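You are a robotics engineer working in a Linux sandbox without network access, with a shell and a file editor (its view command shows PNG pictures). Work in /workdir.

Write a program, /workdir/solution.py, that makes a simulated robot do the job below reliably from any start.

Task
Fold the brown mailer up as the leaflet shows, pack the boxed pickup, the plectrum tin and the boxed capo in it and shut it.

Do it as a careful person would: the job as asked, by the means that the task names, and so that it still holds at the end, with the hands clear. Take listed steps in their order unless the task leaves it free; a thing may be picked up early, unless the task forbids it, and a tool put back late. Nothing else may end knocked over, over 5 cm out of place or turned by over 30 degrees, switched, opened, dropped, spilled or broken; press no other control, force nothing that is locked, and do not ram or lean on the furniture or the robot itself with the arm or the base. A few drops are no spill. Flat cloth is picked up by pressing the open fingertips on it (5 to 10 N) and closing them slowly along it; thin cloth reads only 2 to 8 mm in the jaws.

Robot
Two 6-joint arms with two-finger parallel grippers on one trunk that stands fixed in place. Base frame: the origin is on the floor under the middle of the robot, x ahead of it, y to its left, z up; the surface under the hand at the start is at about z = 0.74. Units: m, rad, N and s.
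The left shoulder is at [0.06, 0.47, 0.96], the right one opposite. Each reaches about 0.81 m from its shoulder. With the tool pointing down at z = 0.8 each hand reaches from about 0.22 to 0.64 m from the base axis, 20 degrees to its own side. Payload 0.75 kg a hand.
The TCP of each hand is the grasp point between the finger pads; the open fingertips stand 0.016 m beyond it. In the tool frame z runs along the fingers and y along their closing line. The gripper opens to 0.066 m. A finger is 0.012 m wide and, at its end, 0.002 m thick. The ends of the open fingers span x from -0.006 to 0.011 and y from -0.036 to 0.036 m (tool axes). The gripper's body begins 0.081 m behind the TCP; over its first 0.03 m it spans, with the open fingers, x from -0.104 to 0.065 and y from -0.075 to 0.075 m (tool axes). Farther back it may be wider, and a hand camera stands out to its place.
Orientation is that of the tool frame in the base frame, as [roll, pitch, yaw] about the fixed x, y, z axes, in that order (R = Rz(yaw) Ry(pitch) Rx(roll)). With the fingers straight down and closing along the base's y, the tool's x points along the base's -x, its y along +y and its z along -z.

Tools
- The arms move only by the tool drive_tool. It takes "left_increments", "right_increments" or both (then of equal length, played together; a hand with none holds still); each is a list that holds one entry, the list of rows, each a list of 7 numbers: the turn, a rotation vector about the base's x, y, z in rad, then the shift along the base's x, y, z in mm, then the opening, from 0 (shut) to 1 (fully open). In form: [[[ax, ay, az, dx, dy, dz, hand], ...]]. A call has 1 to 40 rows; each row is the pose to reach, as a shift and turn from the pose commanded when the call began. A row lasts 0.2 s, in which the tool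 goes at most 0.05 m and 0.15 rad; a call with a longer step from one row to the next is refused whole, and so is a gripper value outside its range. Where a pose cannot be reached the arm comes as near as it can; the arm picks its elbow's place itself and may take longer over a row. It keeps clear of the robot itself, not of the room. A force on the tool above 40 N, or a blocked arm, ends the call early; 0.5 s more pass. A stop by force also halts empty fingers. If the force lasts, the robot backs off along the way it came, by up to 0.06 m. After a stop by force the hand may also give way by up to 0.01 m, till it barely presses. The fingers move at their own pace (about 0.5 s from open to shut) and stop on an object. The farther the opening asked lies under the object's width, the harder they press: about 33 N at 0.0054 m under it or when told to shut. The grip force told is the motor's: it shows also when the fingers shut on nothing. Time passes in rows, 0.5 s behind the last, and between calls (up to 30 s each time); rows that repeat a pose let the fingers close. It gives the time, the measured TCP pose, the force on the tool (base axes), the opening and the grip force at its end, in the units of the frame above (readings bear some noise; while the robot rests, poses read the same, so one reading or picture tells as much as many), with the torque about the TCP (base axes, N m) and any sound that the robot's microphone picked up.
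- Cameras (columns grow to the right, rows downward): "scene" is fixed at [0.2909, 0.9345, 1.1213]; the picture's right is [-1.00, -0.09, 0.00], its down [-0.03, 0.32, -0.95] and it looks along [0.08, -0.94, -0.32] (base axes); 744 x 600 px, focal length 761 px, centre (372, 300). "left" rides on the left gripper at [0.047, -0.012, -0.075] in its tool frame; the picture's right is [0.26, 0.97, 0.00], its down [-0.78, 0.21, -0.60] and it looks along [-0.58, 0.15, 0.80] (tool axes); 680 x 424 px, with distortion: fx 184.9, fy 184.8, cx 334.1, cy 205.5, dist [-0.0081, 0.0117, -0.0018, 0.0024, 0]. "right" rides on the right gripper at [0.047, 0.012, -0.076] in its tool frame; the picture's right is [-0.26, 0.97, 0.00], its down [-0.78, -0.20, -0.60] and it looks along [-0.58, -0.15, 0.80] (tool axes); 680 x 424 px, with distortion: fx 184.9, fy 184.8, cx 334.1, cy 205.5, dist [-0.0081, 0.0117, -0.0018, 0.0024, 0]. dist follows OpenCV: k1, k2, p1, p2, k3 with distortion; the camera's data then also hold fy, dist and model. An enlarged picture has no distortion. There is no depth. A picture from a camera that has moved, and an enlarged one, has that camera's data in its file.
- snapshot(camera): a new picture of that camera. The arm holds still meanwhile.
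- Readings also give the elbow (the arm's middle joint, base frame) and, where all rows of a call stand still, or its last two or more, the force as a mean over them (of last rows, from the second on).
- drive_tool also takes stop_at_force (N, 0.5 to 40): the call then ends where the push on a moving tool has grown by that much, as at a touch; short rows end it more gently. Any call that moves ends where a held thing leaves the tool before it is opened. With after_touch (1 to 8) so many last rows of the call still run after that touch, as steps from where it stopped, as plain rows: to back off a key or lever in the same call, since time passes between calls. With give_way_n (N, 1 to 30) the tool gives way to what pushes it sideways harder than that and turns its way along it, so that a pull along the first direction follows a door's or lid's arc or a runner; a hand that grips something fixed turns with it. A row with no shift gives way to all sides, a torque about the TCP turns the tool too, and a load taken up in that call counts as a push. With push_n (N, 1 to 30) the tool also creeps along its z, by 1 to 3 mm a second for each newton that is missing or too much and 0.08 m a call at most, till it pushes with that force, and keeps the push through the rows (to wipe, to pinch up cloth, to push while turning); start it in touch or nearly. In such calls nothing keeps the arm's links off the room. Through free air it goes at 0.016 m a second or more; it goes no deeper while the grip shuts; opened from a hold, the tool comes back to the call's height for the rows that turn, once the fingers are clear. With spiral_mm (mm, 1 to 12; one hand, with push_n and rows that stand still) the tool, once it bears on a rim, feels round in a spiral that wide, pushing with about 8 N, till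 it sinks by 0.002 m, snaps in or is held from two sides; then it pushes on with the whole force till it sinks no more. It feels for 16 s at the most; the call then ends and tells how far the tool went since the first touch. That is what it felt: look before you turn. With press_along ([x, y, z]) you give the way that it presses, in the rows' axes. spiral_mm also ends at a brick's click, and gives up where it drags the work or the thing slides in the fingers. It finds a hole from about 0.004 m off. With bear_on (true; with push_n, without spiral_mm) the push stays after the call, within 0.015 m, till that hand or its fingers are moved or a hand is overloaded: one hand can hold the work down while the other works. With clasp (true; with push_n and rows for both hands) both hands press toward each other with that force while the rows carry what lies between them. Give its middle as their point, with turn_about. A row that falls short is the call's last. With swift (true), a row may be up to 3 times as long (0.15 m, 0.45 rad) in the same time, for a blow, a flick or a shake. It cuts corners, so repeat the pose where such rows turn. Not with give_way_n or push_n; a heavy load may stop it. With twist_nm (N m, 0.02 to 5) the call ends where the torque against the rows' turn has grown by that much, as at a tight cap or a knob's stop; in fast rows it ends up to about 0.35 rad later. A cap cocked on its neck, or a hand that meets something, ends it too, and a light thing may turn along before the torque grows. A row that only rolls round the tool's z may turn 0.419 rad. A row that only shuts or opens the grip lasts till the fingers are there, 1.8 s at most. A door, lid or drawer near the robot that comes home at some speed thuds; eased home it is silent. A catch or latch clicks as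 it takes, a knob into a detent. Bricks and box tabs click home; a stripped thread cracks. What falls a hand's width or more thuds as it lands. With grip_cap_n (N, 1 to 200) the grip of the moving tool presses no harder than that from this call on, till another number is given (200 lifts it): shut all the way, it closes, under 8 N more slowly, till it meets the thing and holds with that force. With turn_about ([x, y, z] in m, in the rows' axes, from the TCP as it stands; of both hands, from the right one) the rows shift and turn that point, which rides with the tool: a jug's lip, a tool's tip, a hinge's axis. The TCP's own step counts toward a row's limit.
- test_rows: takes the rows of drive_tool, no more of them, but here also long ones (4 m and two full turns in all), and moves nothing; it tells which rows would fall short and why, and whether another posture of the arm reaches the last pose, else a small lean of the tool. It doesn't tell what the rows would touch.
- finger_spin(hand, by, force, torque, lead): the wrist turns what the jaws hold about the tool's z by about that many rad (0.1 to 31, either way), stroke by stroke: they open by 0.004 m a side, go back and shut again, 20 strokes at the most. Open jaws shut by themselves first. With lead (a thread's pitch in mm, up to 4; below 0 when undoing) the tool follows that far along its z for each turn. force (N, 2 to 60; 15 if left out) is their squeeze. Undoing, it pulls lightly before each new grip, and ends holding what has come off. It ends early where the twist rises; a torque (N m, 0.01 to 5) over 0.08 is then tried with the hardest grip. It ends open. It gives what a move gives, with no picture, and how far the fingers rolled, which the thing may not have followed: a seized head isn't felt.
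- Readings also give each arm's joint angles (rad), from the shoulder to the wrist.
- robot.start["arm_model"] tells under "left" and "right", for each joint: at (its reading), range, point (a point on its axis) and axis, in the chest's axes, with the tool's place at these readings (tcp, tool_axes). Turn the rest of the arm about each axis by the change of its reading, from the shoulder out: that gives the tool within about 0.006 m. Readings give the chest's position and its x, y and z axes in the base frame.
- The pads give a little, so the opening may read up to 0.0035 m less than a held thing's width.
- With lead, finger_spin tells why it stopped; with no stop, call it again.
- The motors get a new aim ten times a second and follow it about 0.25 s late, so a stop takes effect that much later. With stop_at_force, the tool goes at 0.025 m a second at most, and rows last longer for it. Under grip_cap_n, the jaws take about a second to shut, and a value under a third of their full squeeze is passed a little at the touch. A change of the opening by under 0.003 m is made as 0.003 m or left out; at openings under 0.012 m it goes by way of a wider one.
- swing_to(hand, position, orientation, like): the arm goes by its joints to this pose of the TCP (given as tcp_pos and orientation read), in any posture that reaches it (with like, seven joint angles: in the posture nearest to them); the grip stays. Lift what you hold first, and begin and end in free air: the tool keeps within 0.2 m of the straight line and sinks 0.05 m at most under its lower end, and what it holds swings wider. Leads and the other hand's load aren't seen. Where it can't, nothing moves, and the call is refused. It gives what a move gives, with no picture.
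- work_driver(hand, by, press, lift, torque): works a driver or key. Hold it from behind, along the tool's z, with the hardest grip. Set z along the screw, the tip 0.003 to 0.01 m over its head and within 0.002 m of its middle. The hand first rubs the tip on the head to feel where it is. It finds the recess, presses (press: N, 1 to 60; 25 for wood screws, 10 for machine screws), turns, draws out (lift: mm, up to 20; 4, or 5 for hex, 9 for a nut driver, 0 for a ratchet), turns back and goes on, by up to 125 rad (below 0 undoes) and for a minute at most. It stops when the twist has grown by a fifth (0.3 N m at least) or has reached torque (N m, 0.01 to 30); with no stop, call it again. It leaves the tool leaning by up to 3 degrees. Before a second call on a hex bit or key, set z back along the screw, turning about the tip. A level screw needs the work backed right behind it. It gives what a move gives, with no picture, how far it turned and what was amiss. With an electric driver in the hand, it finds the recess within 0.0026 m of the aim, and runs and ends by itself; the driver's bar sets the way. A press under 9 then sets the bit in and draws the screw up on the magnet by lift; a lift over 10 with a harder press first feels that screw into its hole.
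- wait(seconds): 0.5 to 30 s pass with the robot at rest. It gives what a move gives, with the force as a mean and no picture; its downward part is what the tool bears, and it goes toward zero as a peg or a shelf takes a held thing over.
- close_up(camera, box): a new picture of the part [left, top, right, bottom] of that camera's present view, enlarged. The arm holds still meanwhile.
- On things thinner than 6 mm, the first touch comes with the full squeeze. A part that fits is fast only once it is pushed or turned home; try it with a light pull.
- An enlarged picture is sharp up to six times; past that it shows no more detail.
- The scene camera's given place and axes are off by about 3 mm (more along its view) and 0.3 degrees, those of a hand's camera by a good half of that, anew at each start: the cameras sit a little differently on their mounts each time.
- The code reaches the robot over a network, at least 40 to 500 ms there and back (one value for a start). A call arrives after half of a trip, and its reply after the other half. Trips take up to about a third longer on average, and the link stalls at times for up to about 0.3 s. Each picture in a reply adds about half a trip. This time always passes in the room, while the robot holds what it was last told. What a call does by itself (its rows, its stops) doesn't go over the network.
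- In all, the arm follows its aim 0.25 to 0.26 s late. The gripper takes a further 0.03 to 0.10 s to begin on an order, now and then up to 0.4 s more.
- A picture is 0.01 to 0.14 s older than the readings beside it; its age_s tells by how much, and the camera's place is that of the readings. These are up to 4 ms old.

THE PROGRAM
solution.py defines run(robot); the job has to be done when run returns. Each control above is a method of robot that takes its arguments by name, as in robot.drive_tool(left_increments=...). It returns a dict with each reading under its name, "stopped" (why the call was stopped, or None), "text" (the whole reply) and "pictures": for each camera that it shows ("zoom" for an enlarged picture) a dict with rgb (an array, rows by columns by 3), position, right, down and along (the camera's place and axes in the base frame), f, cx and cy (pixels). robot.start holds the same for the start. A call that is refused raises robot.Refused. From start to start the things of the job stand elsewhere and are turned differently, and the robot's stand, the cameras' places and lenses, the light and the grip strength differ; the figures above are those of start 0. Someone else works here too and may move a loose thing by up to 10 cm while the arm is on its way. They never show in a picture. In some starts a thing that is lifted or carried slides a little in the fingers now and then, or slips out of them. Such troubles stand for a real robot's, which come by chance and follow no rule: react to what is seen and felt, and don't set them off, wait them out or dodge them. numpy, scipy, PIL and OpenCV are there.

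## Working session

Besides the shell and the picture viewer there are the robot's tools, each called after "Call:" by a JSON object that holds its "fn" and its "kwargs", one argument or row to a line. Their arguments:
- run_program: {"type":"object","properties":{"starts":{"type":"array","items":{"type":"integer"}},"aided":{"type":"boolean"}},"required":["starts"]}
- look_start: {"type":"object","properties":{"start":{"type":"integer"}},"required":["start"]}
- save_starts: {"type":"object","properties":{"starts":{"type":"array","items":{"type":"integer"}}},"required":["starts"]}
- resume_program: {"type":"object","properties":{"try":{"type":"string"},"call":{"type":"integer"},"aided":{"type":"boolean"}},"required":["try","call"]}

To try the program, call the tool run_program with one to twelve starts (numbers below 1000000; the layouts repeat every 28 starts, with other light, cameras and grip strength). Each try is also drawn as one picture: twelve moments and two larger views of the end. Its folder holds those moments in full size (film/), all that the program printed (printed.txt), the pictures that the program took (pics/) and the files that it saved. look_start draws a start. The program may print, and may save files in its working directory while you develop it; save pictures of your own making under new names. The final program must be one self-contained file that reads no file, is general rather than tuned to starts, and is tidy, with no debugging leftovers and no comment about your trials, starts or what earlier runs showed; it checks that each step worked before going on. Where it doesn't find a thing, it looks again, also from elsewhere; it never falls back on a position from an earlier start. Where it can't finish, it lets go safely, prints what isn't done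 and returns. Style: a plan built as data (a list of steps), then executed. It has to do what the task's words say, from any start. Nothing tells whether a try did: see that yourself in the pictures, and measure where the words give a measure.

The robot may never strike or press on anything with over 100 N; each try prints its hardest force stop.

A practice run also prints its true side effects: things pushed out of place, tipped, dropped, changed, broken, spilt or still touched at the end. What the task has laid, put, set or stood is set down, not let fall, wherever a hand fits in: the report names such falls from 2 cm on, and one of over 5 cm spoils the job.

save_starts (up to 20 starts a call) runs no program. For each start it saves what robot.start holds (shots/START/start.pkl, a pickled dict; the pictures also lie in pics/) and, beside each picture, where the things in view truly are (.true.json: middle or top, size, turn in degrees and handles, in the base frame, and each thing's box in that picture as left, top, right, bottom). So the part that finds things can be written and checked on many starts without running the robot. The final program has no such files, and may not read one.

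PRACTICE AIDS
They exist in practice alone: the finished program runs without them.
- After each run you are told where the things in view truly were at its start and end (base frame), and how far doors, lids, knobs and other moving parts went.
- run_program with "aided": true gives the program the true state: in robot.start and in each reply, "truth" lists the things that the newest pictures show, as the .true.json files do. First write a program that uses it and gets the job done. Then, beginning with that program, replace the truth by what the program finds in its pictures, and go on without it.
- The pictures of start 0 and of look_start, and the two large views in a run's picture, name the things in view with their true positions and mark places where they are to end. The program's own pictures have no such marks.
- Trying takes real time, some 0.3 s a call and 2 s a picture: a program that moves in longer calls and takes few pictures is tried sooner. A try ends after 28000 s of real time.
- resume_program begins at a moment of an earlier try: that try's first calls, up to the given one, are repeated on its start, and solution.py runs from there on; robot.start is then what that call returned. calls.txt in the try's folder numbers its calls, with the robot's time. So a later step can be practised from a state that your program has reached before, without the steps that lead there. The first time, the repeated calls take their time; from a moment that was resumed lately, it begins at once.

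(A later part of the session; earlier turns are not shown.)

```bash
cd /workdir; ls; wc -l src/* dev/*.py dev/*.sh
```

```text
dev
pics
runs
shots
solution.py
src
start0
   328 src/a_core.py
   101 src/b_model.py
   275 src/c_vision.py
   120 src/d_room.py
   149 src/f_job.py
   205 src/g_stroke.py
   207 src/h_fold.py
   100 src/i_pack.py
   392 src/k_plan.py
    48 dev/cal.py
    24 dev/cal2.py
    20 dev/e1.py
    16 dev/e2.py
    29 dev/e3.py
    24 dev/e4.py
     4 dev/ed.py
    14 dev/fing.py
    21 dev/fr.py
    10 dev/fr2.py
    20 dev/ft.py
   217 dev/hook.py
   155 dev/hook_old9.py
    29 dev/kin.py
    25 dev/lay.py
    71 dev/lib0.py
    21 dev/model.py
    11 dev/mont.py
    10 dev/mos.py
    28 dev/obs.py
    44 dev/rect.py
    18 dev/sheet.py
  2116 dev/sol.py
    21 dev/t1.py
    32 dev/t2.py
    15 dev/t3.py
    11 dev/t4.py
     7 dev/t5.py
    12 dev/t6.py
     4 dev/t7.py
    20 dev/t8.py
    18 dev/top.py
     4 dev/x.py
    41 dev/x_box.py
    40 dev/x_ear.py
    50 dev/x_ear2.py
    50 dev/x_full.py
    45 dev/x_law.py
    29 dev/x_walls.py
     5 dev/all.sh
    10 dev/build.sh
     3 dev/dry.sh
     3 dev/p.sh
  5272 total
```

```bash
cd /workdir; cat src/a_core.py src/b_model.py
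```

```text
"""Fold the brown mailer, pack the pickup, the tin and the capo, and shut it.

Lengths are in millimetres, forces in newtons, and angles in degrees except those of joints.
The mailer's own axes are u (towards the lid), v (to the left) and w (up from the table).
"""
import copy
import itertools
import re
from collections import Counter, namedtuple
from contextlib import suppress

import cv2
import numpy as np
from scipy.spatial.distance import cdist
from scipy.spatial.transform import Rotation

TABLE = 740.0
SIDES = {"left": 1, "right": -1}
OTHER = {"left": "right", "right": "left"}
UP = np.array([0.0, 0.0, 1.0])


class Failed(Exception):
    """A step could not be carried out."""


# ------------------------------------------------------------------ geometry

def vec(*numbers):
    return np.array(numbers, float)


def unit(v):
    return np.asarray(v, float) / np.linalg.norm(v)


def sind(a):
    return np.sin(np.radians(a))


def cosd(a):
    return np.cos(np.radians(a))


def rot_x(a):
    c, s = np.cos(a), np.sin(a)
    return np.array([[1, 0, 0], [0, c, -s], [0, s, c]])


def rot_y(a):
    c, s = np.cos(a), np.sin(a)
    return np.array([[c, 0, s], [0, 1, 0], [-s, 0, c]])


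def rot_z(a):
    c, s = np.cos(a), np.sin(a)
    return np.array([[c, -s, 0], [s, c, 0], [0, 0, 1]])


def about_u(degrees):
    return rot_x(np.radians(degrees))


def about_v(degrees):
    return rot_y(np.radians(degrees))


def about_w(degrees):
    return rot_z(np.radians(degrees))


def bearing(v):
    return np.degrees(np.arctan2(v[1], v[0]))


def rot_exp(v):
    return cv2.Rodrigues(np.asarray(v, float))[0]


def rot_log(matrix):
    return Rotation.from_matrix(matrix).as_rotvec()


def attitude(azimuth, lean, closing):
    """Tool axes of a hand that leans towards an azimuth, its jaws closing along another one."""
    z = -vec(cosd(azimuth) * sind(lean), sind(azimuth) * sind(lean), cosd(lean))
    x = unit(np.cross(vec(cosd(closing), sind(closing), 0), z))
    return np.stack([x, np.cross(z, x), z], axis=1)


# ------------------------------------------------------------------ the arms

JAWS = 66.0
FULL_GRIP = 200
TIP = vec(3.5, 0, 16)
STIFFNESS = vec(50, 265, 227, 78, 37, 10.4) * 1e3
SAG = vec(0, 3.0, 1.6, 14, 8, 0) * 1e-6
FRICTION = vec(2.2, 4.0, 4.5, 2.0, 2.5, 2.0) * 1e-3
FRICTION_PER_LOAD = vec(0, 1.2, 0.4, 0, 0, 0) * 1e-6
HAND_IN_LINK = np.array([[0, 0, 1.0], [0, 1, 0], [-1, 0, 0]])
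REAL_JOINTS = [0, 1, 3, 4, 5, 6]

# A place for the point between the fingertips, with the opening, the force to press with,
# the speed (mm/s) on the way there and the seconds to stay.
Way = namedtuple("Way", "pos rot gap force speed stay", defaults=(0.0, np.zeros(3), 45.0, 0.0))
Pose = namedtuple("Pose", "pos rot gap station")


def shoulder_of(name):
    return vec(60, 470 * SIDES[name], 0)


class Arm:
    """Kinematics of one arm, its calibration, and what it has last been told."""

    def __init__(self, name, start):
        model = start["arm_model"][name]
        points = np.array(model["point"]) * 1000
        self.name = name
        self.sign = vec(-1, 1, 1, -1, 1, -1) if name == "left" else np.ones(6)
        self.shoulder = np.array(start["chest position"]) * 1000 + points[1]
        upper = points[3] - points[1]
        self.upper = np.linalg.norm(upper)
        self.fore = np.linalg.norm(points[5] - points[3])
        self.hand = np.linalg.norm(np.array(model["tcp"]) * 1000 - points[5])
        outward = np.cross(model["axis"][1], UP)
        self.crook = np.arctan2(upper @ outward, upper[2]) - model["at"][1]
        self.limits = np.array(model["range"])[REAL_JOINTS].T + [[0.06], [-0.06]]
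        self.limits[1, 2] = 2.5  # bent further, the elbow brings the hand too near the robot
        self.offset = np.zeros(6)
        self.camera_shift = np.zeros(3)
        self.bias = np.zeros(6)
        self.sliding = np.zeros(6)
        self.read(start)
        self.way = Way(*self.tip(), JAWS)
        self.halt()

    def halt(self):
        """Take the place where the arm stands as the one that it is aiming at."""
        self.goal, self.sent = self.joints, self.chain(self.joints)[:2]
        self.way = Way(*self.tip(), self.way.gap)

    def read(self, reply):
        self.joints = np.array(reply[self.name + "_joint angles"])[REAL_JOINTS] * self.sign
        self.gap = reply[self.name + "_finger_gap"] * 1000

    def chain(self, q):
        """TCP, tool axes, joint axes and joint points at the joint angles q."""
        waist = rot_z(q[0])
        elbow = self.shoulder + waist @ rot_y(q[1] + self.crook)[:, 2] * self.upper
        fore = waist @ rot_y(q[1] + q[2] - np.pi / 2)
        wrist = elbow + fore[:, 0] * self.fore
        rolled = fore @ rot_x(q[3])
        bent = rolled @ rot_y(q[4])
        rot = bent @ rot_x(q[5]) @ HAND_IN_LINK
        axes = np.array([UP, waist[:, 1], waist[:, 1], fore[:, 0], rolled[:, 1], bent[:, 0]])
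        points = np.array([self.shoulder, self.shoulder, elbow, wrist, wrist, wrist])
        return wrist + rot[:, 2] * self.hand, rot, axes, points

    def tip(self, q=None):
        """True pose of the point between the fingertips at motor angles q (the present ones)."""
        pos, rot = self.chain((self.joints if q is None else q) + self.offset)[:2]
        return pos + rot @ TIP, rot

    def radius(self, pos):
        return np.linalg.norm((pos - self.shoulder)[:2])

    def solve(self, way, bent=1):
        """Motor angles for a way point with the wrist bent one way or the other, or None."""
        reach = way.pos - way.rot @ (TIP + UP * self.hand) - self.shoulder
        radius = np.hypot(reach[0], reach[1])
        cosine = (reach @ reach - self.upper ** 2 - self.fore ** 2) / (2 * self.upper * self.fore)
        if abs(cosine) > 0.992:
            return None
        bend = np.arccos(cosine)
        waist = np.arctan2(reach[1], reach[0])
        lift = (np.arctan2(radius, reach[2]) - self.crook
                - np.arctan2(self.fore * np.sin(bend), self.upper + self.fore * cosine))
        elbow = bend + self.crook
        m = (rot_z(waist) @ rot_y(lift + elbow - np.pi / 2)).T @ way.rot @ HAND_IN_LINK.T
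        roll, spin = np.arctan2(bent * vec(m[1, 0], m[0, 1]), bent * vec(-m[2, 0], m[0, 2]))
        pitch = bent * np.arccos(np.clip(m[0, 0], -1, 1))
        q = vec(waist, lift, elbow, roll, pitch, spin) - self.offset
        within = np.all(q > self.limits[0]) and np.all(q < self.limits[1])
        return q if within and abs(pitch) > 0.15 else None

    def aim(self, q, force):
        """Angles to command so that the soft joints come to rest at q, pressing with force."""
        pos, rot, axes, points = self.chain(q)
        masses = ((7.85, (points[1] + points[2]) / 2, 2), (7.35, (points[2] + points[3]) / 2, 3),
                  (8.8, points[3] + rot @ vec(-8, 0, 85), 6))
        weight = np.zeros(6)
        for newtons, centre, carriers in masses:
            weight[:carriers] -= (newtons * np.cross(axes, centre - points)[:, 2])[:carriers]
        pressing = np.cross(axes, pos + rot @ TIP - points) @ force
        friction = FRICTION + FRICTION_PER_LOAD * np.abs(weight)
        return q + self.bias - SAG * weight + friction * self.sliding + pressing / STIFFNESS

    def cartesian(self, ways, start=None, least=1):
        """Stations (angles, way) a fifth of a second apart on straight lines through ways."""
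        stations, (q, last) = [], start or (self.goal, self.way)
        for way in ways:
            spin = rot_log(way.rot @ last.rot.T)
            count = int(np.ceil(max(np.linalg.norm(way.pos - last.pos) / (way.speed / 5),
                                    np.linalg.norm(spin) / 0.125,
                                    np.linalg.norm(way.force - last.force) / 2.5,
                                    abs(way.gap - last.gap) / (way.speed / 3), least)))
            for t in np.arange(1, count + 1) / count:
                between = Way(last.pos + t * (way.pos - last.pos), rot_exp(t * spin) @ last.rot,
                              last.gap + t * (way.gap - last.gap),
                              last.force + t * (way.force - last.force))
                before, q = q, self.solve(between, np.sign(q[4]))
                if q is None or np.abs(q - before).max() > 1.5:
                    raise Failed(f"the {self.name} hand cannot reach {between.pos.round()}")
                stations.append((q, between))
            stay = max(way.stay, 0.6 * ((way.gap > 0) != (last.gap > 0)))
            stations += stations[-1:] * round(stay * 5)
            last = way
        return stations

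    def jointwise(self, postures, gap):
        """Stations on straight lines in joint space through postures."""
        stations, last = [], self.goal
        for q in postures:
            poses = [self.tip(last + t * (q - last)) for t in np.linspace(0, 1, 7)]
            count = int(np.ceil(max(max(np.linalg.norm(b[0] - a[0]) / 38,
                                        np.linalg.norm(rot_log(b[1] @ a[1].T)) / 0.13)
                                    for a, b in zip(poses, poses[1:])) * 6 + 1e-6))
            count = max(count, int(np.abs(q - last).max() / 0.2) + 1)
            for t in np.arange(1, count + 1) / count:
                between = last + t * (q - last)
                stations.append((between, Way(*self.tip(between), gap)))
            last = q
        return stations

    def commands(self, stations):
        """Poses to send for stations, each within a row's reach of the last."""
        poses, (pos, rot) = [], self.sent
        for index, (q, way) in enumerate(stations):
            self.sliding = np.clip(self.sliding + (q - self.goal) / 0.003, -1, 1)
            self.goal, self.way = q, way
            new_pos, new_rot = self.chain(self.aim(q, way.force))[:2]
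            spin = rot_log(new_rot @ rot.T)
            count = int(max(np.linalg.norm(new_pos - pos) / 49, np.linalg.norm(spin) / 0.147)) + 1
            poses += [Pose(pos + t * (new_pos - pos), rot_exp(t * spin) @ rot, way.gap, index)
                      for t in np.arange(1, count + 1) / count]
            pos, rot = new_pos, new_rot
        return poses


class Rig:
    """Both arms behind the robot's controls."""

    def __init__(self, robot):
        self.robot = robot
        self.arms = {name: Arm(name, robot.start) for name in SIDES}
        self.reply, self.clicks, self.laden = robot.start, 0, False
        self.cap, self.caps = FULL_GRIP, dict.fromkeys(SIDES, FULL_GRIP)

    def take(self, reply):
        self.reply = reply
        self.clicks += (reply.get("heard") or "").count("click")
        for arm in self.arms.values():
            arm.read(reply)

    def swing(self, name, q):
        """Go to a posture by an absolute command, which tells what the arm is aiming at."""
        arm = self.arms[name]
        arm.sliding, arm.bias = np.sign(q - arm.joints), np.zeros(6)
        arm.sent = arm.chain(arm.aim(q, np.zeros(3)))[:2]
        self.take(self.robot.swing_to(
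            hand=name, position=(arm.sent[0] / 1000).tolist(),
            orientation=Rotation.from_matrix(arm.sent[1]).as_euler("xyz").tolist(),
            like=np.insert(q * arm.sign, 2, 0).tolist()))
        arm.goal, arm.way = q, Way(*arm.tip(q), arm.way.gap)

    def send(self, poses):
        """One call with as many poses for each of its hands; returns the row that it stopped in."""
        arguments = {}
        for name, part in poses.items():
            pos, rot = self.arms[name].sent
            if self.caps[name] != self.cap:
                arguments["grip_cap_n"] = self.caps[name] = self.cap
            arguments[name + "_increments"] = [[
                [*rot_log(pose.rot @ rot.T).tolist(), *(pose.pos - pos).tolist(),
                 float(np.clip(pose.gap / JAWS, 0, 1))] for pose in part]]
            self.arms[name].sent = part[-1][:2]
        self.take(self.robot.drive_tool(**arguments))
        stopped = self.reply["stopped"]
        if stopped:
            for name in poses:
                self.arms[name].halt()
            if self.laden or "left the tool" not in stopped:
                raise Failed(stopped)
            return int(re.search(r"\d+|$", stopped)[0] or 1)
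        return None

    def play(self, stations, rest=1):
        """Send the stations of one or both arms, then stand still for some rows.

        Where card merely slides out of the jaws, the move is taken up again.
        """
        poses = {name: self.arms[name].commands(part) for name, part in stations.items()}
        total = max(map(len, poses.values())) + rest
        poses = {name: part + part[-1:] * (total - len(part)) for name, part in poses.items()}
        for first in range(0, total, 40):
            row = self.send({name: part[first:first + 40] for name, part in poses.items()})
            if row is not None:
                return self.play({name: stations[name][part[min(first + row, total - 1)].station:]
                                  for name, part in poses.items()}, rest)
        for name in poses:
            if np.abs(self.arms[name].goal - self.arms[name].joints).max() > 0.35:
                self.swing(name, self.arms[name].joints)
                raise Failed(f"the {name} arm did not get where it was sent")

    def follow(self, name, *ways, rest=1):
        self.play({name: self.arms[name].cartesian(ways)}, rest)

    def trim(self, name):
        """With the hand in free air: take out what is left of the joints' tracking error."""
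        arm = self.arms[name]
        if np.abs(arm.goal - arm.joints).max() > 0.1:
            raise Failed(f"something is in the way of the {name} arm")
        if np.linalg.norm(arm.tip()[0] - arm.way.pos) > 1.2:
            goal, way = arm.goal, arm.way
            arm.bias = arm.bias + goal - arm.joints
            arm.goal = arm.joints
            self.play({name: [(goal, way)]})


# ------------------------------------------------------------------ the mailer

CARD = 2.6
Panel = namedtuple("Panel", "parent pivot axis outline")


def make_panels():
    """The die-cut blank: each panel's outline and crease, as it lies flat."""
    def mirrored(points):
        return [(u, -v) for u, v in reversed(points)]

    def whole(half):
        return half + mirrored(half)

    panels = {
        "base": (None, (0, 0), (0, 0), whole([(61.5, 98.2), (-61.5, 98.2)])),
        "front": ("base", (-61.5, 0), (0, 1),
                  whole([(-61.5, 94.8), (-132.2, 94.8), (-132.2, 10.5), (-123, 5)])),
        "back": ("base", (61.5, 0), (0, -1), whole([(132.4, 94.8), (61.5, 94.8)])),
        "lid": ("back", (132.4, 0), (0, -1), whole([(252, 86.8), (132.4, 86.8)])),
        "tuck": ("lid", (252, 0), (0, -1),
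                 whole([(315.9, 60), (313, 71), (305, 79), (294, 81.8), (252, 81.8)])),
    }
    ear = [(65, 94.8), (130, 94.8), (128.2, 126), (114.9, 151.2), (67, 151.2), (65, 147)]
    wing = [(135, 86.8), (245, 86.8), (223.2, 147.7), (185.4, 147.7), (170, 138.5), (157, 127.5),
            (143, 111), (137, 98)]
    for side, s in SIDES.items():
        for name, parent, crease, outline in (
                ("front ear", "front", 94.8, [(-u, v) for u, v in reversed(ear)]),
                ("back ear", "back", 94.8, ear),
                ("wing", "lid", 86.8, wing),
                ("outer", "base", 98.2, [(-63, 98.2), (63, 98.2), (63, 169.4), (-63, 169.4)]),
                ("top", side + " outer", 169.4,
                 [(-59, 169.4), (59, 169.4), (59, 176.3), (-59, 176.3)]),
                ("inner", side + " top", 176.3,
                 [(-59, 176.3), (59, 176.3), (55.7, 243.3), (-55.7, 243.3)])):
            panels[f"{side} {name}"] = (parent, (0, s * crease), (s, 0),
                                        outline if s > 0 else mirrored(outline))
    return {name: Panel(parent, vec(*pivot, 0), vec(*axis, 0), np.array(outline, float))
            for name, (parent, pivot, axis, outline) in panels.items()}


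PANELS = make_panels()
NAMES = list(PANELS)
CREASES = NAMES[1:]


class Mailer(dict):
    """The mailer's place on the table (x, y, yaw) and the angle of each crease."""

    def but(self, changes):
        return Mailer({**self, **changes})

    def moved(self, place, share=1.0):
        """The mailer when it has gone a share of the way to another place."""
        return self.but({key: self[key] + share * (goal - self[key])
                         for key, goal in zip(("x", "y", "yaw"), place)})

    @property
    def place(self):
        return self["x"], self["y"], self["yaw"]

    @property
    def rot(self):
        return rot_z(np.radians(self["yaw"]))

    def point(self, *uvw):
        return vec(self["x"], self["y"], TABLE) + self.rot @ vec(*uvw)

    def local(self, pos):
        return (pos - self.point(0, 0, 0)) @ self.rot

    def frames(self):
        """For each panel, the rotation and shift that carry its flat outline to where it is."""
        frames = {"base": (self.rot, self.point(0, 0, CARD / 2))}
        for name in CREASES:
            panel = PANELS[name]
            rot, pos = frames[panel.parent]
            turned = rot @ rot_exp(panel.axis * np.radians(self[name]))
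            frames[name] = (turned, pos + (rot - turned) @ panel.pivot)
        return (np.array([frames[name][0] for name in NAMES]),
                np.array([frames[name][1] for name in NAMES]))

    def axes(self, name):
        return self.frames()[0][NAMES.index(name)]

    def raised(self):
        """The panels that do not lie on the table."""
        return [name for name in CREASES
                if self.on(name, *PANELS[name].outline.mean(axis=0))[2] > TABLE + 9]

    def on(self, name, u, v, height=0.0):
        """Where the point (u, v) of the flat blank is now, taken as part of a panel."""
        rots, shifts = self.frames()
        return rots[NAMES.index(name)] @ vec(u, v, height) + shifts[NAMES.index(name)]


def flat_mailer(x, y, yaw):
    return Mailer(dict.fromkeys(CREASES, 0.0), x=x, y=y, yaw=yaw)
```

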